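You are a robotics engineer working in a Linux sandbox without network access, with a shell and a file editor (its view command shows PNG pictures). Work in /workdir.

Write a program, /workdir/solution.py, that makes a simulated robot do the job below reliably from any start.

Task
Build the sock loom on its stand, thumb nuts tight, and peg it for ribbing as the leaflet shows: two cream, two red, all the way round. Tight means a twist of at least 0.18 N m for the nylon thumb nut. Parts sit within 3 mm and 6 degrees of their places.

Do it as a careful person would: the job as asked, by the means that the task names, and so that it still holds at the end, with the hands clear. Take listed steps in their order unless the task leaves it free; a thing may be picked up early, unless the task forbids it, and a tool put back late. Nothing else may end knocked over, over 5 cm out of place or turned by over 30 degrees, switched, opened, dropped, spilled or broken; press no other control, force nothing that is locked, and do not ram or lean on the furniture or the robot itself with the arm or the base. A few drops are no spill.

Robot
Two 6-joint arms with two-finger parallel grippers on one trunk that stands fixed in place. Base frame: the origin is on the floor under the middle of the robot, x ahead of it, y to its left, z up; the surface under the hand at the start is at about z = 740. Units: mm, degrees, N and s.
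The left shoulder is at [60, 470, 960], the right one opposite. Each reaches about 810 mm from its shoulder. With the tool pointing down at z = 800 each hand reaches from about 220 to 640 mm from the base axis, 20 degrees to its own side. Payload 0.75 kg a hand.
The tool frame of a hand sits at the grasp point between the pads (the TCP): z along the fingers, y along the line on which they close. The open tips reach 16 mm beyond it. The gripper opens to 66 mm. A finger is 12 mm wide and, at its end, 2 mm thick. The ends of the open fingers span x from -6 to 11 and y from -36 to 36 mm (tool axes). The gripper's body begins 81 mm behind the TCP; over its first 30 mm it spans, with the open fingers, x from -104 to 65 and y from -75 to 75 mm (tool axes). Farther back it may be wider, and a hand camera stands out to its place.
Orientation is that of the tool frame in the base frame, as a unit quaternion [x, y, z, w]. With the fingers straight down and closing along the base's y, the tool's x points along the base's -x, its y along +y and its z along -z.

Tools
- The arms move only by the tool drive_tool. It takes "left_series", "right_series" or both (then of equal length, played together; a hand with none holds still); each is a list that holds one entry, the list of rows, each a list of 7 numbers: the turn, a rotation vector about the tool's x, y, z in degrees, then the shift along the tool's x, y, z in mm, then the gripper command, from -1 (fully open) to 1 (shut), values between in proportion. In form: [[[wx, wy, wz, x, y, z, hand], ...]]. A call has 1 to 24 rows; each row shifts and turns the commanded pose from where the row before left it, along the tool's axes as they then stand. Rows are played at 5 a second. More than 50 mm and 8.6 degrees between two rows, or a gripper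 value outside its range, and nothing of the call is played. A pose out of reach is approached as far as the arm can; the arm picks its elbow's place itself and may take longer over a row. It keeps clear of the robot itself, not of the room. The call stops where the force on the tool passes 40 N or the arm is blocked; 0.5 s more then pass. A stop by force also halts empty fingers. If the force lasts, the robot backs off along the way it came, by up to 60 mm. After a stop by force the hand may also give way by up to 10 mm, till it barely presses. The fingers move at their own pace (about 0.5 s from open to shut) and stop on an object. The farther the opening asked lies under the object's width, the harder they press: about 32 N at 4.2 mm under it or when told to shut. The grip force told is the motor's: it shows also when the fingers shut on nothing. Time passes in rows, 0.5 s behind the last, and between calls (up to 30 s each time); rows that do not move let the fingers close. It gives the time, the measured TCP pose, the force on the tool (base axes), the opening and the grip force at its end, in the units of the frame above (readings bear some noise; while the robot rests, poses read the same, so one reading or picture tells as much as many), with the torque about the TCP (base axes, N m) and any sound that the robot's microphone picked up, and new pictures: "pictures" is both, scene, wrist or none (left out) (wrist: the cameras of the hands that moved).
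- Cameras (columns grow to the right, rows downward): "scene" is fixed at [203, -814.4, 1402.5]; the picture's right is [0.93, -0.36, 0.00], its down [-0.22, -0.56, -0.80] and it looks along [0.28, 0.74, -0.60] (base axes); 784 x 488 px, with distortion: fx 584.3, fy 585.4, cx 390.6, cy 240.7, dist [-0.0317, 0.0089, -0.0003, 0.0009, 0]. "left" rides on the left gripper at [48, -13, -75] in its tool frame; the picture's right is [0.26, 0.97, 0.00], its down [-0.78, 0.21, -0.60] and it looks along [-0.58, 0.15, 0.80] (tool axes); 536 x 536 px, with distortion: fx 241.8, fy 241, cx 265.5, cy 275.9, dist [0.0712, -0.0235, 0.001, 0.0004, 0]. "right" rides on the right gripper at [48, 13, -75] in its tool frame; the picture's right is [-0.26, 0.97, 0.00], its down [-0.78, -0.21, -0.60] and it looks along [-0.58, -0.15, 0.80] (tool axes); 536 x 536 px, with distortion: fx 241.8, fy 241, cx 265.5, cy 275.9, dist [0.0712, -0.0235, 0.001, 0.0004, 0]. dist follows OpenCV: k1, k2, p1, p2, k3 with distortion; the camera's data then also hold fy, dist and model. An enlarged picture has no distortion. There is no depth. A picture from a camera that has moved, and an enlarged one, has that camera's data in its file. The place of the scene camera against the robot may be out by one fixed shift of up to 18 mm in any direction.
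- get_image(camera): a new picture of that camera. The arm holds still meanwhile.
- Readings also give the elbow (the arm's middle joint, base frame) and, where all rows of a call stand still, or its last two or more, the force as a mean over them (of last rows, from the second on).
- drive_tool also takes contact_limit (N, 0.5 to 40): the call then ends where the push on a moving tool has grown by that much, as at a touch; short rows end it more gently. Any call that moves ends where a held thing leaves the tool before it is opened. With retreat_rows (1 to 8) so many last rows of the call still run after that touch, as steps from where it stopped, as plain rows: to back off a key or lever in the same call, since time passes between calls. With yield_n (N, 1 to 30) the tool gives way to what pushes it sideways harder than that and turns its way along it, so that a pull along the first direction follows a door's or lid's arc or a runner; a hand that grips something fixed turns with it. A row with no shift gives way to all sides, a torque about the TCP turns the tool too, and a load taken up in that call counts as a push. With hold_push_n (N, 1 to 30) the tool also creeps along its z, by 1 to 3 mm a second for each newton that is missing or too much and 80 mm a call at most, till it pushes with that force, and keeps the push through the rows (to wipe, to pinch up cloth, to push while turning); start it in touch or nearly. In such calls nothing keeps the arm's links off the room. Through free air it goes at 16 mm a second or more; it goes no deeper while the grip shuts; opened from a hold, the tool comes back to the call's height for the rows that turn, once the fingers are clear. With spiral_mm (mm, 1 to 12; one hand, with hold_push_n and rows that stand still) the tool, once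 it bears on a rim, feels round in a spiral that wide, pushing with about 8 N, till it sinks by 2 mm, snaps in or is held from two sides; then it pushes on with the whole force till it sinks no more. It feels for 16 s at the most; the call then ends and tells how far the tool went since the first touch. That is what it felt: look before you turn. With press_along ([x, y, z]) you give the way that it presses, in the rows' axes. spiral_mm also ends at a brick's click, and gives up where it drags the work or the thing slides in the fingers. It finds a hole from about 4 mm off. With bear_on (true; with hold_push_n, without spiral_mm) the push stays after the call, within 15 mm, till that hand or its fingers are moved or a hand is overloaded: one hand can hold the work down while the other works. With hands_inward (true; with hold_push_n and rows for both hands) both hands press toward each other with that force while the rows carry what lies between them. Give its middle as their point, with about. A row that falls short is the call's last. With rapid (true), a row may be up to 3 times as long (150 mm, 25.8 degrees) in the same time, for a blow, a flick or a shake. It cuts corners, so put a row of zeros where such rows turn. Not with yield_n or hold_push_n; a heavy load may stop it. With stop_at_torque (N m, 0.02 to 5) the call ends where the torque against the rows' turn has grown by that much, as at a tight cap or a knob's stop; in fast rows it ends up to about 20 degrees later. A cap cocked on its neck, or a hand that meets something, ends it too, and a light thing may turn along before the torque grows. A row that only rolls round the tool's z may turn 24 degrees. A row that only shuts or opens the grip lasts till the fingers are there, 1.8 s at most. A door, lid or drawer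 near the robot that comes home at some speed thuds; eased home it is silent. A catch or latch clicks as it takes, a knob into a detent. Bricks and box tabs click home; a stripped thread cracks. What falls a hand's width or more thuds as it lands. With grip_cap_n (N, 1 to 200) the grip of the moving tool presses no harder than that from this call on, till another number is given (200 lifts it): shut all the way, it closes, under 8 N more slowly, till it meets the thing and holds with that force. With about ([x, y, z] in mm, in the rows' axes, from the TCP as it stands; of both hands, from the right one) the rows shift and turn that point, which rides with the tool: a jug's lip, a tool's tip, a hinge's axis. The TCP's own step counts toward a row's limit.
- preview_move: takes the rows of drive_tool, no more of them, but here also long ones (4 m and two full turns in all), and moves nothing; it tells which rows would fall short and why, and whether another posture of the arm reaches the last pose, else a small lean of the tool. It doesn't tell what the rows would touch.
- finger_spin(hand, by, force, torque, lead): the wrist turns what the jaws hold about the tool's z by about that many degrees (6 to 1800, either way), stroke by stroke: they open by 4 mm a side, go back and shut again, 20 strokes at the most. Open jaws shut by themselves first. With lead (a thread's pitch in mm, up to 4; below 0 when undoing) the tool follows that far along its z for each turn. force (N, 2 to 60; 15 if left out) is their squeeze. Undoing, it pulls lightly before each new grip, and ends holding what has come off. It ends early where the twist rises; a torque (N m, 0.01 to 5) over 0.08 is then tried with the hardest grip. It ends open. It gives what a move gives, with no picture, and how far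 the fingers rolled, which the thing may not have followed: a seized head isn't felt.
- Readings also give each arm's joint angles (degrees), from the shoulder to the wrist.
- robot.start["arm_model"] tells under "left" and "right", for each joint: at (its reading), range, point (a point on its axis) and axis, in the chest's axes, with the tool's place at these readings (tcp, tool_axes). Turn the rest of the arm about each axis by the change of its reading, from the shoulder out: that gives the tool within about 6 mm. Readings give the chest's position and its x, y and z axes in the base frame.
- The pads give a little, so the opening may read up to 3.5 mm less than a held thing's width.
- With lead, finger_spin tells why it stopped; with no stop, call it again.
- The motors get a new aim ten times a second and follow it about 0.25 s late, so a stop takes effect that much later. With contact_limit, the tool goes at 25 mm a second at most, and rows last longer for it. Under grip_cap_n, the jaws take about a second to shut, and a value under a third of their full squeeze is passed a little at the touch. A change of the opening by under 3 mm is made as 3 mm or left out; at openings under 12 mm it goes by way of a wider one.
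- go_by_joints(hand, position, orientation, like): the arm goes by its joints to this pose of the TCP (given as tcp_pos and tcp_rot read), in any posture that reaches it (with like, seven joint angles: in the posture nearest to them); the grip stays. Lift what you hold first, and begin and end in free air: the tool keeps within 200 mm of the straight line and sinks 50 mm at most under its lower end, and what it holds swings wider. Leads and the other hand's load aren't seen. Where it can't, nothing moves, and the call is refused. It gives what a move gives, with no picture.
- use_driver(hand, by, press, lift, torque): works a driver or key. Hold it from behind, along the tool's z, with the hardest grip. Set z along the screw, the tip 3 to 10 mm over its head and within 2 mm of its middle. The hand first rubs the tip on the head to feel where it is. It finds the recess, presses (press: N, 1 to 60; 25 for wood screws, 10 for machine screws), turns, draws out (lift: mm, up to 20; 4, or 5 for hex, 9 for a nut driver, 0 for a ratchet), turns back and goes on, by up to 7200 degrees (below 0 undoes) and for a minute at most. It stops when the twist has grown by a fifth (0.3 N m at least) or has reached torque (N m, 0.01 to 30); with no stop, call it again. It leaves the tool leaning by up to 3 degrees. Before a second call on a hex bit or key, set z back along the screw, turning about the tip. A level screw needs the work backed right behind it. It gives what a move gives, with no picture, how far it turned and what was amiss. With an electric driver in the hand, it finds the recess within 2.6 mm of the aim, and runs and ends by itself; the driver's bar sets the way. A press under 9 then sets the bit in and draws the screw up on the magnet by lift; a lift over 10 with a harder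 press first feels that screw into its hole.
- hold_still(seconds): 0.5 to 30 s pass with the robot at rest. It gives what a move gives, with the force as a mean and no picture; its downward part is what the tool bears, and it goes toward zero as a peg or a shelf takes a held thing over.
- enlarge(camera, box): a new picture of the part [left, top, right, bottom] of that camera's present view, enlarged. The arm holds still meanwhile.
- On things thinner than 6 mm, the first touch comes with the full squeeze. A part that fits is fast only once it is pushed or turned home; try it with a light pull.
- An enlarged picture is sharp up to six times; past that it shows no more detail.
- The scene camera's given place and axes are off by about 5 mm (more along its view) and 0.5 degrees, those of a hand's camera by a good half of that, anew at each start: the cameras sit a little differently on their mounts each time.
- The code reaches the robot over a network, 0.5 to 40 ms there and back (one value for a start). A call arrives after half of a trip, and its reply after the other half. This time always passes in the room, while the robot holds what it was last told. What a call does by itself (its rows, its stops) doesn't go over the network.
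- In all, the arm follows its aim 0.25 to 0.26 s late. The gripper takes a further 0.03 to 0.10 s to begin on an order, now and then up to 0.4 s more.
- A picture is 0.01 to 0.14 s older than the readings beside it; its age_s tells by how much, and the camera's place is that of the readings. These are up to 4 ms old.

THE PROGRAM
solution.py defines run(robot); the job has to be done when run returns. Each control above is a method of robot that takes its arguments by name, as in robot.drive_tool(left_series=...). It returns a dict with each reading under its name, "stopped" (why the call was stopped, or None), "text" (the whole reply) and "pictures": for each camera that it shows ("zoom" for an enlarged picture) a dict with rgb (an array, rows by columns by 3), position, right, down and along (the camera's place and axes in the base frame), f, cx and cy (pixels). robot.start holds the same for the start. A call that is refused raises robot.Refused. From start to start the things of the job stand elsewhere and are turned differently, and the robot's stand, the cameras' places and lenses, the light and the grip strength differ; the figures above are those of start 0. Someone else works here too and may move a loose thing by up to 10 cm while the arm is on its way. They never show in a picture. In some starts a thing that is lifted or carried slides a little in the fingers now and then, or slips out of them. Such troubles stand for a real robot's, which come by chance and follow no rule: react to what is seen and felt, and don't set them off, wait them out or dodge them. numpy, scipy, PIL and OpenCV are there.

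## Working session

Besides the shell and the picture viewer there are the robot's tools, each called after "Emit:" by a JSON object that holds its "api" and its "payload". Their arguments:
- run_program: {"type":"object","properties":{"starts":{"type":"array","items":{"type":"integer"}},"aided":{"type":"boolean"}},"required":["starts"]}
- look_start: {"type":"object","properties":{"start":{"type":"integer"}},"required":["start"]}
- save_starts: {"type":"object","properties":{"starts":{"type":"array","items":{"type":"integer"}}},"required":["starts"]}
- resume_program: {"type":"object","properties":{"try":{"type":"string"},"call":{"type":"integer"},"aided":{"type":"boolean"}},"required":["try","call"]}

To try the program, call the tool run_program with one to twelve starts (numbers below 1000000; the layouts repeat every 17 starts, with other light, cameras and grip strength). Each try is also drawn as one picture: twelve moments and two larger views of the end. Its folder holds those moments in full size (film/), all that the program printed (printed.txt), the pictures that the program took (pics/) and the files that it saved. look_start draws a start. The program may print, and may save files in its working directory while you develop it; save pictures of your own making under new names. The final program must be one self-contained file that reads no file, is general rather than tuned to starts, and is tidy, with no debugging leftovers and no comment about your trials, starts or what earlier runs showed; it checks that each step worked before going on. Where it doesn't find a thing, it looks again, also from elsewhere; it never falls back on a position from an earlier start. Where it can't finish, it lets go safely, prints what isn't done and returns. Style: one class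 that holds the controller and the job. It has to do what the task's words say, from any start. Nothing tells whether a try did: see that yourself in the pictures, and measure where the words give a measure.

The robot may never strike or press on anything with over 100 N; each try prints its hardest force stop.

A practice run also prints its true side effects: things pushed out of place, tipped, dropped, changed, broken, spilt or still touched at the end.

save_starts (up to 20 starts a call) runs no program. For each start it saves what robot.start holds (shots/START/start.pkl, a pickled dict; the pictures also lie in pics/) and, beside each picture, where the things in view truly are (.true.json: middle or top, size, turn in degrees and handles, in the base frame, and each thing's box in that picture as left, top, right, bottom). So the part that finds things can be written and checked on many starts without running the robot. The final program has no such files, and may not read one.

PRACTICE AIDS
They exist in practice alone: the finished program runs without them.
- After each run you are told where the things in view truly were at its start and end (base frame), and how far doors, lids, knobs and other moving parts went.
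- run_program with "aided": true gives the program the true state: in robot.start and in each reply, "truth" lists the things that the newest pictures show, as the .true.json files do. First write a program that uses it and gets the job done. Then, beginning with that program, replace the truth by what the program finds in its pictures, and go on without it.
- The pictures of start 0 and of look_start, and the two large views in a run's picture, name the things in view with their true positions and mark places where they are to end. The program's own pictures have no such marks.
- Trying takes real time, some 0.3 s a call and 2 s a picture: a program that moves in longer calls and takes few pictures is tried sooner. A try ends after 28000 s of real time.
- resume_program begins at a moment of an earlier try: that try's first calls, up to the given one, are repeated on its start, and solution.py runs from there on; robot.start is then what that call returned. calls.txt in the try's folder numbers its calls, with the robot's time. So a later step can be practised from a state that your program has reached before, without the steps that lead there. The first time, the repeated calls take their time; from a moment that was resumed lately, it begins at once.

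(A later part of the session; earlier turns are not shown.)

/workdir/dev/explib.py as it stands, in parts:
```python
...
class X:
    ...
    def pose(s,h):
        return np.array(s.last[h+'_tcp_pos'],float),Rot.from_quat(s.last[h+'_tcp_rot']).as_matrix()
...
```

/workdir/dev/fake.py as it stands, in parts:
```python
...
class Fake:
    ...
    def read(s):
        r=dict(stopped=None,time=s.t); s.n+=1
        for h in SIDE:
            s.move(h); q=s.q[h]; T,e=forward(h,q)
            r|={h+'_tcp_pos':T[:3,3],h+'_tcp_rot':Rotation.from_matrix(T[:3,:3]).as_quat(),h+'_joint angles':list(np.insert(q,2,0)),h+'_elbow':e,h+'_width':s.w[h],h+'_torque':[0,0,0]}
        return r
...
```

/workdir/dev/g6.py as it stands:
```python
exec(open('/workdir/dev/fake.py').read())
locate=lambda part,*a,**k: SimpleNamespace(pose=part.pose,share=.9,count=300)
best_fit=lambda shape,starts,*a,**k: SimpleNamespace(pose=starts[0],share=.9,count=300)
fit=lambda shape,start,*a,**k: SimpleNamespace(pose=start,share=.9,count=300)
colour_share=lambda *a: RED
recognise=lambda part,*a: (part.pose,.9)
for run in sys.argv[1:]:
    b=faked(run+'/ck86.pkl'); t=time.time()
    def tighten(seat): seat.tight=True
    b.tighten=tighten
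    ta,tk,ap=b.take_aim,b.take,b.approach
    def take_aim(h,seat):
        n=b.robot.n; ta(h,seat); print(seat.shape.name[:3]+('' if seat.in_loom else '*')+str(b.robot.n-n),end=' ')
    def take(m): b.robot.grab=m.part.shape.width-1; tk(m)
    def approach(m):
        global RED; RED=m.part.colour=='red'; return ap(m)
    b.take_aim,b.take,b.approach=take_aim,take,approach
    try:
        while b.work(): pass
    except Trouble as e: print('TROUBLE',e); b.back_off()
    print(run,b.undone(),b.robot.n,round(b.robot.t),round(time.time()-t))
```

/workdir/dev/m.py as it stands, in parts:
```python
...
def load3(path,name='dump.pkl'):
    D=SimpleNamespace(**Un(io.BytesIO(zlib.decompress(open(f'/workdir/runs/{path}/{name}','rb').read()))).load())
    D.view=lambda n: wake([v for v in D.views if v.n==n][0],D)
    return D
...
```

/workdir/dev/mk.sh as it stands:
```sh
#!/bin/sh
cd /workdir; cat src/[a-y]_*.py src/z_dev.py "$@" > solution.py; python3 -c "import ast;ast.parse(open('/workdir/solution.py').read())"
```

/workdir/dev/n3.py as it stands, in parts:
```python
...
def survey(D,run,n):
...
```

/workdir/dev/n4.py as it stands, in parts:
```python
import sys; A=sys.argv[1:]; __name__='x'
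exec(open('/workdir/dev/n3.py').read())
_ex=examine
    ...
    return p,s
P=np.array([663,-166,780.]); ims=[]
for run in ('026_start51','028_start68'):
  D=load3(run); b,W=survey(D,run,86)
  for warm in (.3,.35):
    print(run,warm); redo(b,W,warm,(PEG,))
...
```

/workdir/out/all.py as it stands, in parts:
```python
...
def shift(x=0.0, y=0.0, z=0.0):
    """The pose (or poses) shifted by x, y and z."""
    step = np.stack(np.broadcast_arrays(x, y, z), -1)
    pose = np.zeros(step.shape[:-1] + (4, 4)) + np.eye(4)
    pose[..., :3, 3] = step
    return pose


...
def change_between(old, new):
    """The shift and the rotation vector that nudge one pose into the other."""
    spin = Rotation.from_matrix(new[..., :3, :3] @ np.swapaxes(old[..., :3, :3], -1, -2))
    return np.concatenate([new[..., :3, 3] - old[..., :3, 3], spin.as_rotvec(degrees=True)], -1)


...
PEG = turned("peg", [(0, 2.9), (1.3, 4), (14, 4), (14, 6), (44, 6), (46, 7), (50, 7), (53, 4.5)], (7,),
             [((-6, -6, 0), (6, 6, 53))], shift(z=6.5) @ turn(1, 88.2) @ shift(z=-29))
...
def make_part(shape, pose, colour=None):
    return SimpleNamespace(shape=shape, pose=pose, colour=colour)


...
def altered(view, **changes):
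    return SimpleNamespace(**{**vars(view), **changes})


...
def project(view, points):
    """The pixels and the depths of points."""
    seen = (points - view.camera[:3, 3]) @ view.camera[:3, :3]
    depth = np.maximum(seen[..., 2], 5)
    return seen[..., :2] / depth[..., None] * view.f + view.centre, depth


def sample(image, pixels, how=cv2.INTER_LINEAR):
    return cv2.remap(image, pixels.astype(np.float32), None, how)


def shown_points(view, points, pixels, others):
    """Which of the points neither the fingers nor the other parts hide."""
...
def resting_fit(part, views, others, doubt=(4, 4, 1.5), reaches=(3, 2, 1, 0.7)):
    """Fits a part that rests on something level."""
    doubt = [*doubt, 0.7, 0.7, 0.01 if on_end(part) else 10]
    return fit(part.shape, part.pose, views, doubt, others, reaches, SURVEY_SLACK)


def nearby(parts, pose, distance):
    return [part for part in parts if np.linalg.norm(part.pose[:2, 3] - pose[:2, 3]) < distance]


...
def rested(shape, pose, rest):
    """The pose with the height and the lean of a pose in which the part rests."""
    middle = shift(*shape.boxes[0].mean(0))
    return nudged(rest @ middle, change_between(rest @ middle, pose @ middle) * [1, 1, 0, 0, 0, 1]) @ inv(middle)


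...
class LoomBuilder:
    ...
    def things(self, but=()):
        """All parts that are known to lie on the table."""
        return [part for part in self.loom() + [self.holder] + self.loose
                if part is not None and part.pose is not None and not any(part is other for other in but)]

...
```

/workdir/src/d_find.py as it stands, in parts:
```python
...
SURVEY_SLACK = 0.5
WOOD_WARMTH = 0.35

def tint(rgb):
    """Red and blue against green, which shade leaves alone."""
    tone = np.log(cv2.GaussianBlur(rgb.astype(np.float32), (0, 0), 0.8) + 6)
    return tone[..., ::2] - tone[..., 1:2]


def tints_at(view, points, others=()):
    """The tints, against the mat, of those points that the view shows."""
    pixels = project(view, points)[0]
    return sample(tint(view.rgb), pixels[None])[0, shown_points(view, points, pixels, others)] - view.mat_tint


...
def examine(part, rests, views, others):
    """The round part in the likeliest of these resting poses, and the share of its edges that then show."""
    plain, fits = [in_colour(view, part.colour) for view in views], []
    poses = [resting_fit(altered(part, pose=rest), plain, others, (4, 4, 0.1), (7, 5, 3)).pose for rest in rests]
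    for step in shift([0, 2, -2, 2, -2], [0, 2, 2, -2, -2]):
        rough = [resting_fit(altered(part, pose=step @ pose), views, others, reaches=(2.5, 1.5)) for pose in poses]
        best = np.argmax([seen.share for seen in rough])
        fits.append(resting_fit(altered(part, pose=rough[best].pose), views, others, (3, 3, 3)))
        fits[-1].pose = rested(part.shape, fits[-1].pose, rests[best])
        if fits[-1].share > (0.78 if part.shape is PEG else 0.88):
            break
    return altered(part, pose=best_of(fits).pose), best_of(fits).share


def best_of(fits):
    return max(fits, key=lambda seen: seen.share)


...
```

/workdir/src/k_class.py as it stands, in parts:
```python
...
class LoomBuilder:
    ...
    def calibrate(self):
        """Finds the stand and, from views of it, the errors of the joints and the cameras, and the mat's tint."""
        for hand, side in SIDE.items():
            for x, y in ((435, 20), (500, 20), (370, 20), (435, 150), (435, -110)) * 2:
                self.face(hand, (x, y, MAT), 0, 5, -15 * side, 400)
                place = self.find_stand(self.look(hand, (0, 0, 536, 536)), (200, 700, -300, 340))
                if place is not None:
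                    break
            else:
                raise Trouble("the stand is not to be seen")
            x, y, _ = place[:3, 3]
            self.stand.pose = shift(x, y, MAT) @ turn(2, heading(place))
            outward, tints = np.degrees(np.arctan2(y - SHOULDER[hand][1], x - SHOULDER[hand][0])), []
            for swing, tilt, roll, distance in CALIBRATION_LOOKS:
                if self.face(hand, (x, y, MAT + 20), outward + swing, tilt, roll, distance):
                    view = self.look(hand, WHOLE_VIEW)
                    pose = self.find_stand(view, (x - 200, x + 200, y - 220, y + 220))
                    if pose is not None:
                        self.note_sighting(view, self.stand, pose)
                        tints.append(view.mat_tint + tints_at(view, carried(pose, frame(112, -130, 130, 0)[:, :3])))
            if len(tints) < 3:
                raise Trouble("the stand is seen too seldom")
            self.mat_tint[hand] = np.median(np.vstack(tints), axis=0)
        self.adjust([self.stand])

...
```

View /workdir/out/a.png

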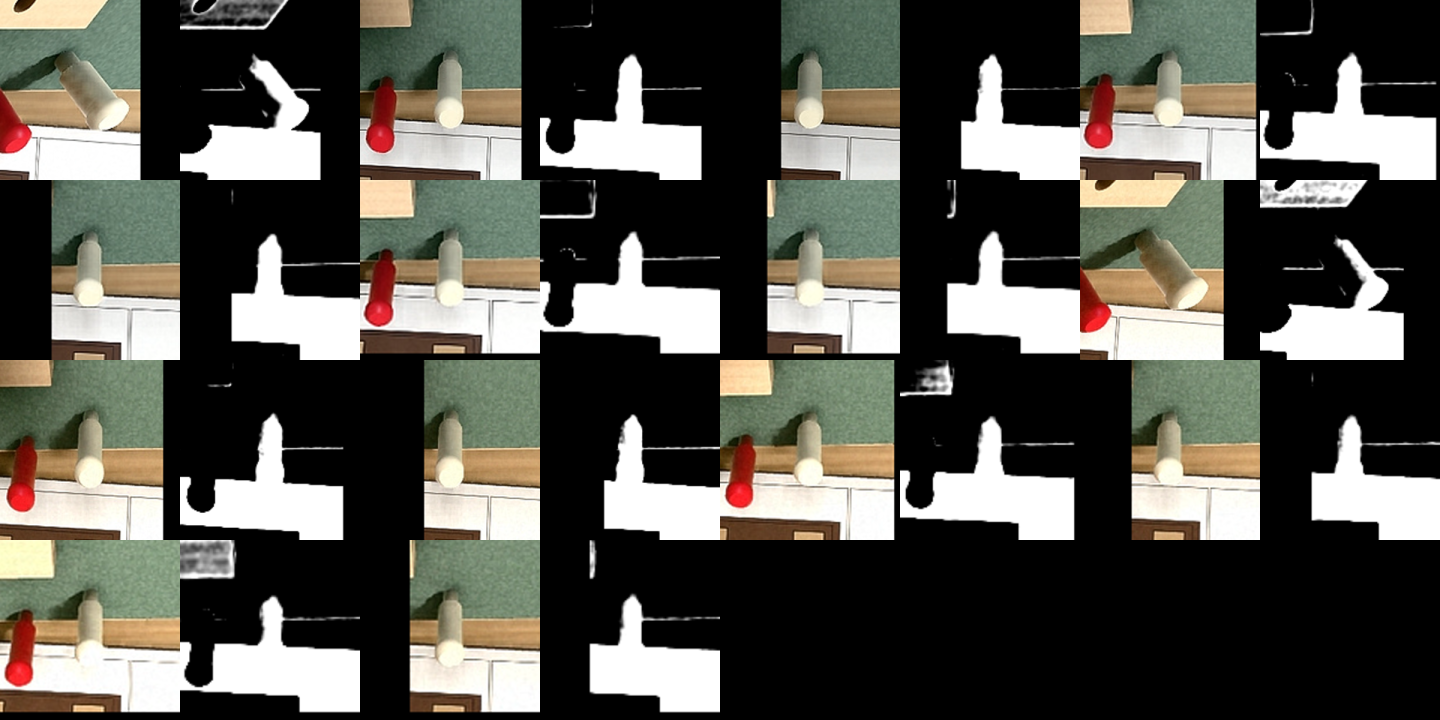

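```bash
cd /workdir; export OMP_NUM_THREADS=1 OPENBLAS_NUM_THREADS=1
cat > dev/n6.py <<'E'
import sys; A=sys.argv[1:]; __name__='x'
exec(open('/workdir/dev/n3.py').read())
P=np.array([663,-166,780.])
for run in ('026_start51','028_start68'):
  D=load3(run); b,W=survey(D,run,86)
  part=make_part(PEG,shift(663,-166,748),'pale')
  middle=P[None]
  close = [view for view in W if sample(view.free, project(view, middle)[0][None], cv2.INTER_NEAREST)[0, 0]]
  close = sorted(close, key=lambda view: np.linalg.norm(view.camera[:3, 3] - middle))[:8]
  others=[p for p in nearby(b.things(),part.pose,170) if np.linalg.norm(p.pose[:2,3]-P[:2])>6]
  for dx in (-4,-2,-1,0,1,2,4):
    r=resting_fit(altered(part,pose=shift(dx)@part.pose),close,others,reaches=(2.5,1.5)); s=resting_fit(altered(part,pose=r.pose),close,others,(3,3,3))
    t=resting_fit(altered(part,pose=rested(PEG,s.pose,part.pose)),close,others,(3,3,3))
    u=resting_fit(altered(part,pose=shift(z=3)@rested(PEG,s.pose,part.pose)),close,others,(3,3,3))
    print(dx,*[f'{x.share:.2f} {change_between(part.pose,x.pose)[:3].round(1)}' for x in (r,s,t,u)])
E
python3 dev/n6.py
```

```text
-4 0.49 [-4.5  0.4 -0. ] 0.52 [-5.   0.5  0. ] 0.52 [-5.1  0.4  0.2] 0.45 [-5.3  0.3  2.4]
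-2 0.53 [-1.9 -0.1  0.8] 0.78 [-0.2 -0.4  1.5] 0.80 [ 0.2 -0.3  1.3] 0.80 [ 0.2 -0.3  1.3]
-1 0.77 [-0.3 -0.4  1.4] 0.80 [ 0.2 -0.3  1.3] 0.80 [ 0.2 -0.3  1.3] 0.80 [ 0.2 -0.3  1.3]
0 0.79 [ 0.2 -0.3  1.2] 0.80 [ 0.2 -0.3  1.3] 0.80 [ 0.2 -0.3  1.3] 0.79 [ 0.2 -0.3  1.3]
1 0.80 [ 0.2 -0.3  1.2] 0.80 [ 0.2 -0.3  1.3] 0.80 [ 0.2 -0.3  1.3] 0.80 [ 0.2 -0.3  1.3]
2 0.75 [ 0.9 -0.4  0.9] 0.79 [ 0.2 -0.3  1.3] 0.80 [ 0.2 -0.3  1.3] 0.79 [ 0.2 -0.3  1.3]
4 0.54 [ 3.3 -0.5  0. ] 0.71 [ 1.6 -0.5 -0.5] 0.79 [ 0.2 -0.3  1.3] 0.80 [ 0.2 -0.3  1.3]
-4 0.48 [-4.   0.2 -0.6] 0.54 [-3.7  0.2 -2.2] 0.49 [-3.6  0.2 -1.4] 0.65 [-2.1 -0.3  3.7]
-2 0.51 [-1.8 -0.3  1.1] 0.77 [-0.1 -0.3  1.5] 0.77 [-0.1 -0.4  1.5] 0.78 [-0.1 -0.4  1.6]
-1 0.73 [-0.1 -0.3  1.3] 0.77 [-0.1 -0.4  1.5] 0.77 [-0.1 -0.4  1.5] 0.77 [-0.1 -0.4  1.6]
0 0.77 [-0.  -0.3  1.4] 0.77 [-0.1 -0.4  1.6] 0.77 [-0.1 -0.4  1.5] 0.77 [-0.1 -0.4  1.6]
1 0.76 [-0.  -0.4  1.4] 0.77 [-0.1 -0.4  1.5] 0.77 [-0.1 -0.4  1.6] 0.78 [-0.1 -0.4  1.6]
2 0.70 [ 0.7 -0.4  0.9] 0.77 [-0.1 -0.4  1.5] 0.77 [-0.1 -0.4  1.5] 0.77 [-0.1 -0.4  1.6]
4 0.49 [ 3.7 -0.5 -0.3] 0.68 [ 2.  -0.4 -1.4] 0.77 [-0.  -0.4  1.4] 0.60 [ 1.4 -0.5  1.6]
```

```bash
cd /workdir; export OMP_NUM_THREADS=1 OPENBLAS_NUM_THREADS=1; python3 - <<'E'
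def sub(f,a,b):
    s=open(f).read(); assert s.count(a)==1,(f,a,s.count(a)); open(f,'w').write(s.replace(a,b))
sub('src/d_find.py','''    return altered(part, pose=best_of(fits).pose), best_of(fits).share
''','''    best = best_of(fits)
    seen = best_of([best, resting_fit(altered(part, pose=best.pose), views, others, (3, 3, 3))])
    return altered(part, pose=rested(part.shape, seen.pose, best.pose)), seen.share
''')
sub('src/d_find.py','''def tints_at(view, points, others=()):
    """The tints, against the mat, of those points that the view shows."""
    pixels = project(view, points)[0]
    return sample(tint(view.rgb), pixels[None])[0, shown_points(view, points, pixels, others)] - view.mat_tint
''','''def tints_at(view, points):
    """The tints of those points that the view shows."""
    pixels = project(view, points)[0]
    return sample(tint(view.rgb), pixels[None])[0, shown_points(view, points, pixels, ())]
''')
sub('src/k_class.py',"tints.append(view.mat_tint + tints_at(view,","tints.append(tints_at(view,")
E
(timeout 560 python3 dev/n3.py 0.35 $(ls runs | grep "02[56]_") > out/n3c.txt 2>&1 &); timeout 560 python3 dev/n3.py 0.35 $(ls runs | grep "028_") > out/n3d.txt 2>&1; sleep 5; wc -l out/n3[cd].txt; cat out/n3[cd].txt | grep -v "lost won [0-9]*s"
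```

```text
  39 out/n3c.txt
  31 out/n3d.txt
  70 total
025_start54 86 32 w0.38 need [6, 4] old [6, 4] new [5, 4] lost (527,-274,748) won 27s
028_start68 86 32 w0.32 need [6, 4] old [5, 4] new [6, 4] lost won (663,-166,748) 15s
028_start75 895 32 w0.36 need [6, 3] old [6, 1] new [6, 1] lost (696,206,775)L90 won (691,206,775)L90 42s
028_start79 86 32 w0.19 need [6, 4] old [4, 4] new [6, 4] lost won (366,-342,754)L88 (458,-308,748) 23s
028_start79 469 32 w0.19 need [6, 3] old [5, 3] new [6, 3] lost won (366,-341,754)L88 20s
028_start79 1217 32 w0.19 need [1, 0] old [0, 0] new [1, 0] lost won (366,-341,754)L88 6s
028_start79 1270 32 w0.19 need [1, 0] old [0, 0] new [1, 0] lost won (366,-342,754)L88 6s
028_start79 1323 32 w0.19 need [1, 0] old [1, 0] new [1, 0] lost (651,-160,739) won (366,-341,754)L88 6s
028_start79 1381 32 w0.19 need [1, 0] old [0, 0] new [1, 0] lost won (366,-341,754)L88 6s
028_start79 1434 32 w0.19 need [1, 0] old [0, 0] new [1, 0] lost won (366,-341,754)L88 5s
```

```bash
cd /workdir; export OMP_NUM_THREADS=1 OPENBLAS_NUM_THREADS=1; sed -i 's/^P=np.array(\[663,-166,780.\]); ims=\[\]/P=np.array([527,-274,780.]); ims=[]/; s/for run in (.026_start51.,.028_start68.):/for run in ("025_start54",):/; s/for warm in (.3,.35)/for warm in (.35,.38,.42)/' dev/n4.py; (timeout 560 python3 dev/n3.py 0.42 028_start79 028_start80 026_start65 026_start57 028_start69 028_start68 026_start51 028_start78 > out/n3e.txt 2>&1 &) ; python3 dev/n4.py; sleep 150; cat out/n3e.txt
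```

```text
025_start54 0.35
025_start54 0.38
   (527,-274,748) 1 6 -> (527,-274,748) 0.81 0.32
15 0.55 (527,-274,748) 1
025_start54 0.42
   (528,-274,748) 1 6 -> (527,-274,748) 0.81 0.41
13 0.62 (528,-274,748) 1
028_start79 86 32 w0.19 need [6, 4] old [4, 4] new [6, 4] lost won (366,-342,754)L88 (458,-308,748) 19s
028_start79 469 32 w0.19 need [6, 3] old [5, 3] new [6, 3] lost won (366,-341,754)L88 16s
028_start79 1217 32 w0.19 need [1, 0] old [0, 0] new [1, 0] lost won (366,-341,754)L88 6s
028_start79 1270 32 w0.19 need [1, 0] old [0, 0] new [1, 0] lost won (366,-342,754)L88 5s
028_start79 1323 32 w0.19 need [1, 0] old [1, 0] new [1, 0] lost (651,-160,739) won (366,-342,754)L88 5s
028_start79 1381 32 w0.19 need [1, 0] old [0, 0] new [1, 0] lost won (366,-341,754)L88 5s
028_start79 1434 32 w0.19 need [1, 0] old [0, 0] new [1, 0] lost won (366,-341,754)L88 5s
028_start80 86 32 w0.23 need [6, 4] old [6, 4] new [6, 4] lost won 11s
026_start65 86 32 w0.22 need [6, 4] old [6, 4] new [6, 4] lost won 12s
026_start65 170 32 w0.22 need [6, 4] old [6, 4] new [6, 4] lost won 11s
026_start65 233 32 w0.22 need [6, 4] old [6, 4] new [6, 4] lost won 11s
026_start57 86 32 w0.26 need [6, 4] old [6, 4] new [6, 4] lost won 12s
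026_start57 219 32 w0.26 need [6, 4] old [6, 4] new [6, 4] lost won 10s
028_start69 86 32 w0.34 need [6, 4] old [6, 4] new [6, 4] lost won 14s
028_start68 86 32 w0.32 need [6, 4] old [5, 4] new [6, 4] lost won (663,-166,748) 16s
028_start68 236 32 w0.32 need [6, 4] old [6, 4] new [6, 4] lost won 16s
028_start68 588 32 w0.32 need [6, 3] old [6, 3] new [6, 3] lost won 10s
026_start51 86 32 w0.36 need [6, 4] old [6, 4] new [6, 4] lost won 13s
```

```bash
cd /workdir; export OMP_NUM_THREADS=1 OPENBLAS_NUM_THREADS=1; sed -i 's/^WOOD_WARMTH = 0.35/WOOD_WARMTH = 0.42/' src/d_find.py; cat out/n3e.txt | tail -1; (timeout 500 python3 dev/n3.py 0.42 $(ls runs | grep "02[56]_" | grep -v "start65\|start57\|start51") > out/n3f.txt 2>&1 &); timeout 200 python3 dev/g6.py 025_start53; timeout 300 python3 dev/n3.py 0.42 028_start7[023567] > out/n3g.txt 2>&1; sleep 60; wc -l out/n3[fg].txt; cat out/n3[fg].txt | grep -v "lost won [0-9]*s"; sh dev/mk.sh; cp solution.py out/solution_030.py; awk 'length>120' src/[a-y]*.py
```

```text
026_start51 86 32 w0.36 need [6, 4] old [6, 4] new [6, 4] lost won 13s
cro4 cro*1 cro3 rai1 rai1 thu1 thu*1 thu1 thu1 thu2 peg1 peg*2 peg2 peg1 peg1 peg1 peg1 peg1 peg1 peg3 peg4 peg1 peg1 025_start53 [] 386 607 39
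  9 out/n3f.txt
  0 out/n3g.txt
  9 total
```

```bash
cd /workdir; ps aux --sort=-%cpu | head -6 | cut -c1-200; free -m; cat out/n3f.txt; tail -2 out/n3e.txt; df -h /workdir | tail -1
```

```text
USER       PID %CPU %MEM    VSZ   RSS TTY      STAT START   TIME COMMAND
root         1  0.7  0.3  67756 14664 ?        S<Ll Dec27   7:37 /process_api --firecracker-init --addr 0.0.0.0:2024 --max-ws-buffer-size 32768 --block-local-connections --log-vsock-port 5002 --contro
root     10424  0.6  0.0      0     0 ?        I    04:25   0:59 [kdamond.0]
root        51  0.3  0.0      0     0 ?        S    Dec27   3:43 [kswapd0]
               total        used        free      shared  buff/cache   available
Mem:            3984         932        2562          13         742        3052
Swap:              0           0           0
025_start53 86 32 w0.35 need [6, 4] old [6, 4] new [6, 4] lost won 15s
025_start53 1228 32 w0.35 need [2, 0] old [2, 0] new [2, 0] lost won 6s
025_start53 1315 32 w0.35 need [1, 0] old [1, 0] new [1, 0] lost won 6s
025_start53 1368 32 w0.35 need [1, 0] old [1, 0] new [1, 0] lost won 5s
025_start53 1421 32 w0.35 need [1, 0] old [1, 0] new [1, 0] lost won 6s
025_start53 1474 32 w0.35 need [1, 0] old [1, 0] new [1, 0] lost won 6s
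025_start54 86 32 w0.38 need [6, 4] old [6, 4] new [6, 4] lost won 17s
025_start58 86 32 w0.33 need [6, 4] old [6, 4] new [6, 4] lost won 17s
025_start58 148 32 w0.33 need [6, 4] old [6, 4] new [6, 4] lost won 11s
025_start58 232 32 w0.33 need [6, 4] old [6, 4] new [6, 4] lost won 11s
026_start51 86 32 w0.36 need [6, 4] old [6, 4] new [6, 4] lost won 13s
028_start78 86 32 w0.31 need [6, 4] old [6, 4] new [6, 4] lost won 17s
/dev/vda        252G   12G   70G  14% /
```

Emit:
{"api": "run_program", "payload": {"starts": [81,82,83,84,85,86,87,88,89,90,91,92]}}

```text
start 81: the program ran to its end; ended at 2616 s after 1597 calls; force stops 0; side effects: none; picture: runs/030_start81/film.png
truly, at the start (base frame, mm): loom cross bar middle [514.0, 291.0, 768.0], turned 128.0 degrees; loom cross bar middle [334.0, 394.0, 768.0], turned -163.0 degrees; loom rail middle [565.0, -205.0, 759.0], turned -90.0 degrees; loom rail middle [625.0, -205.0, 759.0], turned -90.0 degrees; knit peg middle [667.0, -116.0, 775.0], turned -125.0 degrees; knit peg middle [437.0, -391.0, 766.0], turned 68.0 degrees; purl peg middle [530.0, -190.0, 775.0], turned -159.0 degrees; purl peg middle [520.0, -280.0, 775.0], turned 174.0 degrees; knit peg middle [564.0, -338.0, 775.0], turned 99.0 degrees; knit peg middle [523.0, -362.0, 775.0], turned -69.0 degrees; purl peg middle [417.0, -144.0, 775.0], turned -142.0 degrees; purl peg middle [483.0, -79.0, 775.0], turned 178.0 degrees; knit peg middle [484.0, -188.0, 781.0], turned -27.0 degrees; knit peg middle [526.0, -146.0, 775.0], turned 57.0 degrees; purl peg middle [484.0, -115.0, 781.0], turned -90.0 degrees; purl peg middle [512.0, -224.0, 775.0], turned -41.0 degrees
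truly, at the end (base frame, mm): loom cross bar middle [485.0, 136.0, 786.0], turned 87.0 degrees; loom cross bar middle [477.0, -4.0, 786.0], turned -94.0 degrees; loom rail middle [516.0, 63.0, 787.0], turned -93.0 degrees; loom rail middle [444.0, 67.0, 787.0], turned -93.0 degrees; knit peg middle [517.0, 75.0, 809.0], turned -109.0 degrees; knit peg middle [519.0, 99.0, 809.0], turned 56.0 degrees; purl peg middle [515.0, 28.0, 809.0], turned -123.0 degrees; purl peg middle [443.0, 32.0, 809.0], turned -151.0 degrees; knit peg middle [447.0, 103.0, 809.0], turned 156.0 degrees; knit peg middle [466.0, 9.0, 808.0], turned -63.0 degrees; purl peg middle [496.0, 123.0, 808.0], turned 167.0 degrees; purl peg middle [472.0, 124.0, 808.0], turned -106.0 degrees; knit peg middle [445.0, 79.0, 809.0], turned 4.0 degrees; knit peg middle [490.0, 7.0, 808.0], turned 74.0 degrees; purl peg middle [516.0, 51.0, 809.0], turned -73.0 degrees; purl peg middle [444.0, 56.0, 809.0], turned -5.0 degrees
Trouble: the cross bar is not where it was
Trouble: no thumb nut is to be seen
Trouble: the fingers don't get to the thumb nut
The loom is built and pegged.

start 82: the program ran to its end; ended at 2237 s after 1338 calls; force stops 0; side effects: none; picture: runs/030_start82/film.png
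truly, at the start (base frame, mm): loom cross bar middle [397.0, 317.0, 768.0], turned -108.0 degrees; loom cross bar middle [590.0, 221.0, 768.0], turned -2.0 degrees; loom rail middle [515.0, -205.0, 759.0], turned -90.0 degrees; loom rail middle [562.0, -229.0, 759.0], turned 90.0 degrees; knit peg middle [428.0, -350.0, 775.0], turned -119.0 degrees; knit peg middle [422.0, -80.0, 775.0], turned 40.0 degrees; purl peg middle [376.0, -373.0, 775.0], turned -36.0 degrees; purl peg middle [510.0, -364.0, 775.0], turned 78.0 degrees; knit peg middle [457.0, -81.0, 775.0], turned -41.0 degrees; knit peg middle [476.0, -377.0, 775.0], turned 150.0 degrees; purl peg middle [618.0, -117.0, 775.0], turned -177.0 degrees; purl peg middle [479.0, -339.0, 775.0], turned -78.0 degrees; knit peg middle [483.0, -308.0, 775.0], turned -159.0 degrees; knit peg middle [365.0, -114.0, 775.0], turned 9.0 degrees; purl peg middle [468.0, -157.0, 775.0], turned -33.0 degrees; purl peg middle [624.0, -259.0, 775.0], turned -7.0 degrees
truly, at the end (base frame, mm): loom cross bar middle [431.0, 142.0, 786.0], turned 91.0 degrees; loom cross bar middle [432.0, 3.0, 786.0], turned -89.0 degrees; loom rail middle [468.0, 72.0, 787.0], turned -89.0 degrees; loom rail middle [395.0, 72.0, 787.0], turned 91.0 degrees; knit peg middle [444.0, 15.0, 808.0], turned -90.0 degrees; knit peg middle [467.0, 108.0, 809.0], turned 32.0 degrees; purl peg middle [419.0, 130.0, 808.0], turned 125.0 degrees; purl peg middle [396.0, 36.0, 809.0], turned 179.0 degrees; knit peg middle [395.0, 83.0, 809.0], turned -11.0 degrees; knit peg middle [420.0, 15.0, 808.0], turned 161.0 degrees; purl peg middle [468.0, 36.0, 809.0], turned -136.0 degrees; purl peg middle [443.0, 130.0, 808.0], turned -176.0 degrees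; knit peg middle [395.0, 108.0, 809.0], turned 42.0 degrees; knit peg middle [468.0, 84.0, 809.0], turned 30.0 degrees; purl peg middle [396.0, 60.0, 809.0], turned -2.0 degrees; purl peg middle [468.0, 61.0, 809.0], turned 44.0 degrees
The loom is built and pegged.

start 83: the program ran to its end; ended at 2172 s after 1322 calls; force stops 0; side effects: none; picture: runs/030_start83/film.png
truly, at the start (base frame, mm): loom cross bar middle [373.0, 246.0, 768.0], turned -80.0 degrees; loom cross bar middle [286.0, 18.0, 768.0], turned -6.0 degrees; loom rail middle [515.0, -305.0, 759.0], turned -90.0 degrees; loom rail middle [603.0, -372.0, 759.0], turned 86.0 degrees; knit peg middle [553.0, -224.0, 775.0], turned -177.0 degrees; knit peg middle [472.0, -434.0, 775.0], turned 64.0 degrees; purl peg middle [468.0, -300.0, 775.0], turned 25.0 degrees; purl peg middle [562.0, -422.0, 775.0], turned 21.0 degrees; knit peg middle [370.0, -439.0, 775.0], turned -87.0 degrees; knit peg middle [420.0, -432.0, 775.0], turned 127.0 degrees; purl peg middle [422.0, -176.0, 775.0], turned 114.0 degrees; purl peg middle [373.0, -187.0, 775.0], turned -164.0 degrees; knit peg middle [532.0, -445.0, 775.0], turned 173.0 degrees; knit peg middle [485.0, -466.0, 775.0], turned -12.0 degrees; purl peg middle [477.0, -255.0, 775.0], turned 127.0 degrees; purl peg middle [475.0, -346.0, 775.0], turned -140.0 degrees
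truly, at the end (base frame, mm): loom cross bar middle [435.0, -105.0, 786.0], turned -93.0 degrees; loom cross bar middle [443.0, 34.0, 786.0], turned 87.0 degrees; loom rail middle [403.0, -34.0, 787.0], turned -93.0 degrees; loom rail middle [474.0, -38.0, 787.0], turned 87.0 degrees; knit peg middle [404.0, -21.0, 809.0], turned 101.0 degrees; purl peg middle [430.0, 23.0, 808.0], turned 32.0 degrees; purl peg middle [401.0, -70.0, 809.0], turned 97.0 degrees; knit peg middle [424.0, -92.0, 808.0], turned -100.0 degrees; purl peg middle [474.0, -50.0, 809.0], turned 151.0 degrees; purl peg middle [473.0, -73.0, 809.0], turned 53.0 degrees; knit peg middle [477.0, -1.0, 809.0], turned -111.0 degrees; knit peg middle [405.0, 3.0, 809.0], turned 75.0 degrees; purl peg middle [402.0, -46.0, 809.0], turned -83.0 degrees; nylon thumb nut middle [408.0, 42.0, 805.0], turned 66.0 degrees; nylon thumb nut middle [399.0, -109.0, 805.0], turned -146.0 degrees; nylon thumb nut middle [470.0, -113.0, 805.0], turned -158.0 degrees
The loom is built and pegged.

start 84: the program ran to its end; ended at 2672 s after 1602 calls; force stops 0; side effects: none; picture: runs/030_start84/film.png
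truly, at the start (base frame, mm): loom cross bar middle [463.0, 80.0, 768.0], turned 95.0 degrees; loom cross bar middle [340.0, 177.0, 768.0], turned 76.0 degrees; loom rail middle [465.0, -355.0, 759.0], turned -90.0 degrees; loom rail middle [522.0, -244.0, 759.0], turned 81.0 degrees; knit peg middle [555.0, -427.0, 775.0], turned 11.0 degrees; knit peg middle [320.0, -293.0, 775.0], turned 81.0 degrees; purl peg middle [428.0, -337.0, 775.0], turned -24.0 degrees; purl peg middle [331.0, -492.0, 775.0], turned 167.0 degrees; knit peg middle [414.0, -301.0, 775.0], turned 34.0 degrees; knit peg middle [363.0, -523.0, 775.0], turned 122.0 degrees; purl peg middle [435.0, -557.0, 746.0], turned 10.0 degrees; purl peg middle [419.0, -243.0, 775.0], turned 80.0 degrees; knit peg middle [428.0, -380.0, 775.0], turned 74.0 degrees; knit peg middle [378.0, -491.0, 775.0], turned -175.0 degrees; purl peg middle [445.0, -490.0, 775.0], turned -1.0 degrees; purl peg middle [420.0, -442.0, 775.0], turned -107.0 degrees
truly, at the end (base frame, mm): loom cross bar middle [383.0, -153.0, 786.0], turned -90.0 degrees; loom cross bar middle [381.0, -13.0, 786.0], turned 90.0 degrees; loom rail middle [346.0, -83.0, 787.0], turned 91.0 degrees; loom rail middle [418.0, -82.0, 787.0], turned 91.0 degrees; knit peg middle [418.0, -46.0, 809.0], turned 132.0 degrees; purl peg middle [419.0, -94.0, 809.0], turned 36.0 degrees; knit peg middle [395.0, -141.0, 808.0], turned 45.0 degrees; purl peg middle [435.0, -557.0, 746.0], turned 10.0 degrees; purl peg middle [419.0, -118.0, 809.0], turned 131.0 degrees; knit peg middle [418.0, -70.0, 809.0], turned 115.0 degrees; nylon thumb nut middle [419.0, -159.0, 805.0], turned 112.0 degrees; nylon thumb nut middle [417.0, -7.0, 805.0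], turned -26.0 degrees; peg holder middle [365.0, -355.0, 759.0], turned -90.0 degrees; yellow jumper middle [612.0, 536.0, 768.0], its own corners (two of the hem, then the upper outer ends) [[709.0, 523.0, 750.0], [527.0, 446.0, 748.0], [566.0, 520.0, 748.0], [607.0, 590.0, 749.0]], the middle of its top edge [627.0, 468.0, 746.0], 20% lying open; canvas basket middle [610.0, 534.0, 775.0], turned -90.0 degrees
Trouble: the rail is not where it was
Trouble: the peg is not where it was
Trouble: the peg is not where it was
Trouble: the peg is not where it was
Trouble: the peg is not where it was
CRASH

start 85: the program ran to its end; ended at 2291 s after 1402 calls; force stops 0; side effects: none; picture: runs/030_start85/film.png
truly, at the start (base frame, mm): loom cross bar middle [337.0, 250.0, 768.0], turned 179.0 degrees; loom cross bar middle [539.0, 195.0, 768.0], turned -26.0 degrees; loom rail middle [565.0, -305.0, 759.0], turned -90.0 degrees; loom rail middle [625.0, -305.0, 759.0], turned -90.0 degrees; knit peg middle [419.0, -282.0, 775.0], turned -128.0 degrees; knit peg middle [524.0, -344.0, 775.0], turned 154.0 degrees; purl peg middle [674.0, -375.0, 775.0], turned 180.0 degrees; purl peg middle [459.0, -442.0, 775.0], turned 81.0 degrees; knit peg middle [520.0, -191.0, 775.0], turned -63.0 degrees; knit peg middle [520.0, -452.0, 775.0], turned 54.0 degrees; purl peg middle [525.0, -397.0, 775.0], turned -129.0 degrees; purl peg middle [564.0, -448.0, 775.0], turned 131.0 degrees; knit peg middle [529.0, -268.0, 775.0], turned -111.0 degrees; knit peg middle [660.0, -176.0, 775.0], turned 178.0 degrees; purl peg middle [520.0, -305.0, 775.0], turned -61.0 degrees; purl peg middle [673.0, -211.0, 775.0], turned 171.0 degrees
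truly, at the end (base frame, mm): loom cross bar middle [483.0, 37.0, 786.0], turned 88.0 degrees; loom cross bar middle [479.0, -103.0, 786.0], turned -92.0 degrees; loom rail middle [445.0, -31.0, 787.0], turned -91.0 degrees; loom rail middle [517.0, -33.0, 787.0], turned -91.0 degrees; knit peg middle [492.0, -92.0, 808.0], turned -118.0 degrees; knit peg middle [446.0, -19.0, 809.0], turned -177.0 degrees; purl peg middle [494.0, 25.0, 808.0], turned -161.0 degrees; purl peg middle [445.0, -43.0, 809.0], turned 150.0 degrees; knit peg middle [518.0, -21.0, 809.0], turned -42.0 degrees; knit peg middle [468.0, -91.0, 808.0], turned 54.0 degrees; purl peg middle [517.0, -69.0, 809.0], turned -69.0 degrees; purl peg middle [471.0, 25.0, 808.0], turned 161.0 degrees; knit peg middle [518.0, 3.0, 809.0], turned -51.0 degrees; knit peg middle [446.0, 5.0, 809.0], turned -122.0 degrees; purl peg middle [517.0, -45.0, 809.0], turned -12.0 degrees; purl peg middle [444.0, -67.0, 809.0], turned -102.0 degrees
The loom is built and pegged.

start 86: the simulator could not run this start; take another

start 87: the program ran to its end; ended at 2386 s after 1464 calls; force stops 0; side effects: none; picture: runs/030_start87/film.png
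truly, at the start (base frame, mm): loom cross bar middle [427.0, 216.0, 768.0], turned -83.0 degrees; loom cross bar middle [500.0, 295.0, 768.0], turned -90.0 degrees; loom rail middle [565.0, -255.0, 759.0], turned -90.0 degrees; loom rail middle [542.0, -425.0, 759.0], turned -5.0 degrees; knit peg middle [610.0, -162.0, 775.0], turned 84.0 degrees; knit peg middle [616.0, -267.0, 775.0], turned 67.0 degrees; purl peg middle [519.0, -161.0, 775.0], turned -171.0 degrees; purl peg middle [516.0, -201.0, 775.0], turned 65.0 degrees; knit peg middle [645.0, -297.0, 775.0], turned -15.0 degrees; knit peg middle [685.0, -252.0, 766.0], turned 35.0 degrees; purl peg middle [492.0, -134.0, 775.0], turned -87.0 degrees; purl peg middle [526.0, -238.0, 775.0], turned -159.0 degrees; knit peg middle [622.0, -345.0, 775.0], turned 18.0 degrees; knit peg middle [636.0, -208.0, 775.0], turned -113.0 degrees; purl peg middle [641.0, -152.0, 775.0], turned -36.0 degrees; purl peg middle [447.0, -135.0, 775.0], turned -151.0 degrees
truly, at the end (base frame, mm): loom cross bar middle [482.0, -51.0, 786.0], turned -92.0 degrees; loom cross bar middle [486.0, 88.0, 786.0], turned 89.0 degrees; loom rail middle [448.0, 19.0, 787.0], turned -91.0 degrees; loom rail middle [520.0, 16.0, 787.0], turned 89.0 degrees; knit peg middle [521.0, 52.0, 809.0], turned -26.0 degrees; knit peg middle [520.0, 28.0, 809.0], turned 96.0 degrees; purl peg middle [473.0, 76.0, 808.0], turned 118.0 degrees; purl peg middle [520.0, 5.0, 809.0], turned 104.0 degrees; knit peg middle [471.0, -39.0, 808.0], turned -15.0 degrees; knit peg middle [449.0, 55.0, 809.0], turned 94.0 degrees; purl peg middle [448.0, 7.0, 809.0], turned -58.0 degrees; purl peg middle [447.0, -17.0, 809.0], turned -81.0 degrees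; knit peg middle [495.0, -40.0, 808.0], turned 56.0 degrees; knit peg middle [448.0, 31.0, 809.0], turned -80.0 degrees; purl peg middle [497.0, 75.0, 808.0], turned -27.0 degrees; purl peg middle [519.0, -19.0, 809.0], turned -123.0 degrees
The loom is built and pegged.

start 88: the program ran to its end; ended at 2290 s after 1373 calls; force stops 0; side effects: none; picture: runs/030_start88/film.png
truly, at the start (base frame, mm): loom cross bar middle [345.0, 227.0, 768.0], turned -131.0 degrees; loom cross bar middle [595.0, 258.0, 768.0], turned -178.0 degrees; loom rail middle [491.0, -257.0, 759.0], turned 88.0 degrees; loom rail middle [575.0, -255.0, 759.0], turned -90.0 degrees; knit peg middle [472.0, -417.0, 775.0], turned 164.0 degrees; knit peg middle [528.0, -273.0, 775.0], turned 1.0 degrees; purl peg middle [390.0, -438.0, 766.0], turned 152.0 degrees; purl peg middle [524.0, -400.0, 775.0], turned -163.0 degrees; knit peg middle [529.0, -367.0, 775.0], turned -111.0 degrees; knit peg middle [382.0, -136.0, 775.0], turned 101.0 degrees; purl peg middle [434.0, -345.0, 781.0], turned -77.0 degrees; purl peg middle [634.0, -251.0, 766.0], turned -94.0 degrees; knit peg middle [368.0, -213.0, 775.0], turned -69.0 degrees; knit peg middle [635.0, -296.0, 766.0], turned -36.0 degrees; purl peg middle [367.0, -330.0, 775.0], turned -29.0 degrees; nylon thumb nut middle [300.0, 365.0, 757.0], turned 46.0 degrees
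truly, at the end (base frame, mm): loom cross bar middle [433.0, 90.0, 786.0], turned 90.0 degrees; loom cross bar middle [434.0, -50.0, 786.0], turned -90.0 degrees; loom rail middle [470.0, 21.0, 787.0], turned -89.0 degrees; loom rail middle [398.0, 19.0, 787.0], turned -89.0 degrees; knit peg middle [422.0, -38.0, 808.0], turned 154.0 degrees; knit peg middle [398.0, 31.0, 809.0], turned 41.0 degrees; purl peg middle [398.0, -16.0, 809.0], turned -129.0 degrees; purl peg middle [470.0, -16.0, 809.0], turned -103.0 degrees; knit peg middle [397.0, 55.0, 809.0], turned -94.0 degrees; knit peg middle [470.0, 56.0, 809.0], turned 98.0 degrees; purl peg middle [422.0, 78.0, 808.0], turned 83.0 degrees; purl peg middle [470.0, 8.0, 809.0], turned -43.0 degrees; knit peg middle [446.0, -38.0, 808.0], turned -58.0 degrees; knit peg middle [470.0, 33.0, 809.0], turned -1.0 degrees; purl peg middle [398.0, 8.0, 809.0], turned 21.0 degrees; purl peg middle [445.0, 78.0, 808.0], turned 146.0 degrees
Trouble: the cross bar is not where it was
The loom is built and pegged.

start 89: the program ran to its end; ended at 2372 s after 1394 calls; force stops 0; side effects: none; picture: runs/030_start89/film.png
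truly, at the start (base frame, mm): loom cross bar middle [550.0, 236.0, 768.0], turned 84.0 degrees; loom cross bar middle [370.0, 243.0, 768.0], turned -86.0 degrees; loom rail middle [515.0, -205.0, 759.0], turned -90.0 degrees; loom rail middle [575.0, -205.0, 759.0], turned -90.0 degrees; knit peg middle [355.0, -73.0, 755.0], turned -136.0 degrees; knit peg middle [475.0, -182.0, 775.0], turned -13.0 degrees; purl peg middle [484.0, -349.0, 775.0], turned -12.0 degrees; purl peg middle [368.0, -138.0, 775.0], turned 32.0 degrees; knit peg middle [609.0, -120.0, 775.0], turned 124.0 degrees; knit peg middle [478.0, -258.0, 775.0], turned 170.0 degrees; purl peg middle [435.0, -341.0, 775.0], turned -123.0 degrees; purl peg middle [411.0, -378.0, 775.0], turned -165.0 degrees; knit peg middle [618.0, -228.0, 775.0], turned -99.0 degrees; knit peg middle [376.0, -359.0, 775.0], turned 55.0 degrees; purl peg middle [466.0, -132.0, 775.0], turned -49.0 degrees; purl peg middle [480.0, -313.0, 775.0], turned -125.0 degrees
truly, at the end (base frame, mm): loom cross bar middle [434.0, 138.0, 786.0], turned 89.0 degrees; loom cross bar middle [432.0, -2.0, 786.0], turned -91.0 degrees; loom rail middle [469.0, 68.0, 787.0], turned -91.0 degrees; loom rail middle [397.0, 68.0, 787.0], turned -91.0 degrees; knit peg middle [397.0, 104.0, 809.0], turned -63.0 degrees; knit peg middle [397.0, 80.0, 809.0], turned 16.0 degrees; purl peg middle [446.0, 125.0, 808.0], turned -124.0 degrees; knit peg middle [420.0, 11.0, 808.0], turned 159.0 degrees; purl peg middle [422.0, 126.0, 808.0], turned 116.0 degrees; purl peg middle [396.0, 32.0, 809.0], turned -66.0 degrees; purl peg middle [397.0, 56.0, 809.0], turned -76.0 degrees; nylon thumb nut middle [396.0, -7.0, 805.0], turned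 128.0 degrees; nylon thumb nut middle [398.0, 144.0, 805.0], turned -174.0 degrees; nylon thumb nut middle [470.0, 143.0, 805.0], turned 158.0 degrees; peg holder middle [415.0, -205.0, 759.0], turned -90.0 degrees
The loom is built and pegged.

start 90: the simulator could not run this start; take another

start 91: the program ran to its end; ended at 2198 s after 1327 calls; force stops 0; side effects: none; picture: runs/030_start91/film.png
truly, at the start (base frame, mm): loom cross bar middle [450.0, 210.0, 768.0], turned -90.0 degrees; loom cross bar middle [293.0, 237.0, 768.0], turned 178.0 degrees; loom rail middle [515.0, -255.0, 759.0], turned -90.0 degrees; loom rail middle [575.0, -255.0, 759.0], turned -90.0 degrees; knit peg middle [428.0, -372.0, 775.0], turned -8.0 degrees; knit peg middle [460.0, -194.0, 775.0], turned 34.0 degrees; purl peg middle [424.0, -138.0, 775.0], turned 5.0 degrees; purl peg middle [475.0, -353.0, 775.0], turned -113.0 degrees; knit peg middle [507.0, -410.0, 775.0], turned -176.0 degrees; knit peg middle [481.0, -240.0, 775.0], turned 63.0 degrees; purl peg middle [617.0, -158.0, 775.0], turned 47.0 degrees; purl peg middle [628.0, -306.0, 775.0], turned -99.0 degrees; knit peg middle [439.0, -421.0, 775.0], turned 66.0 degrees; knit peg middle [367.0, -196.0, 775.0], turned -98.0 degrees; purl peg middle [461.0, -151.0, 775.0], turned 75.0 degrees; purl peg middle [374.0, -439.0, 766.0], turned 52.0 degrees
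truly, at the end (base frame, mm): loom cross bar middle [435.0, 91.0, 786.0], turned 91.0 degrees; loom cross bar middle [438.0, -48.0, 786.0], turned -89.0 degrees; loom rail middle [401.0, 20.0, 787.0], turned -88.0 degrees; loom rail middle [473.0, 23.0, 787.0], turned -89.0 degrees; knit peg middle [400.0, 57.0, 809.0], turned 64.0 degrees; knit peg middle [472.0, 59.0, 809.0], turned 85.0 degrees; purl peg middle [474.0, -13.0, 809.0], turned 36.0 degrees; purl peg middle [401.0, 9.0, 809.0], turned -62.0 degrees; knit peg middle [426.0, -36.0, 808.0], turned -165.0 degrees; knit peg middle [473.0, 35.0, 809.0], turned 73.0 degrees; purl peg middle [474.0, 11.0, 809.0], turned 87.0 degrees; purl peg middle [423.0, 79.0, 808.0], turned -89.0 degrees; knit peg middle [401.0, 33.0, 809.0], turned 107.0 degrees; knit peg middle [450.0, -35.0, 808.0], turned -87.0 degrees; purl peg middle [447.0, 80.0, 808.0], turned 86.0 degrees; purl peg middle [402.0, -15.0, 809.0], turned 133.0 degrees
The loom is built and pegged.

start 92: the program ran to its end; ended at 2151 s after 1311 calls; force stops 0; side effects: none; picture: runs/030_start92/film.png
truly, at the start (base frame, mm): loom cross bar middle [313.0, 362.0, 768.0], turned -2.0 degrees; loom cross bar middle [481.0, 363.0, 768.0], turned -81.0 degrees; loom rail middle [523.0, -193.0, 759.0], turned 92.0 degrees; loom rail middle [575.0, -205.0, 759.0], turned -90.0 degrees; knit peg middle [524.0, -341.0, 775.0], turned 62.0 degrees; knit peg middle [366.0, -197.0, 775.0], turned 164.0 degrees; purl peg middle [441.0, -326.0, 775.0], turned -122.0 degrees; purl peg middle [423.0, -368.0, 775.0], turned -56.0 degrees; knit peg middle [396.0, -295.0, 781.0], turned -90.0 degrees; knit peg middle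 [481.0, -336.0, 775.0], turned 18.0 degrees; purl peg middle [612.0, -166.0, 775.0], turned -68.0 degrees; purl peg middle [484.0, -137.0, 775.0], turned 92.0 degrees; knit peg middle [485.0, -372.0, 775.0], turned -145.0 degrees; knit peg middle [473.0, -285.0, 775.0], turned 130.0 degrees; purl peg middle [480.0, -77.0, 775.0], turned -109.0 degrees; purl peg middle [481.0, -240.0, 775.0], turned -25.0 degrees
truly, at the end (base frame, mm): loom cross bar middle [434.0, 139.0, 786.0], turned 91.0 degrees; loom cross bar middle [437.0, -1.0, 786.0], turned -89.0 degrees; loom rail middle [399.0, 69.0, 787.0], turned -89.0 degrees; loom rail middle [471.0, 70.0, 787.0], turned -88.0 degrees; knit peg middle [471.0, 83.0, 809.0], turned 112.0 degrees; knit peg middle [449.0, 12.0, 808.0], turned 175.0 degrees; purl peg middle [446.0, 128.0, 808.0], turned 109.0 degrees; purl peg middle [422.0, 127.0, 808.0], turned -175.0 degrees; knit peg middle [471.0, 106.0, 809.0], turned -79.0 degrees; knit peg middle [399.0, 105.0, 809.0], turned 99.0 degrees; purl peg middle [471.0, 58.0, 809.0], turned -27.0 degrees; purl peg middle [473.0, 35.0, 809.0], turned 123.0 degrees; knit peg middle [425.0, 11.0, 808.0], turned -134.0 degrees; knit peg middle [399.0, 81.0, 809.0], turned -179.0 degrees; purl peg middle [400.0, 32.0, 809.0], turned -37.0 degrees; purl peg middle [400.0, 57.0, 809.0], turned 16.0 degrees
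The loom is built and pegged.
```

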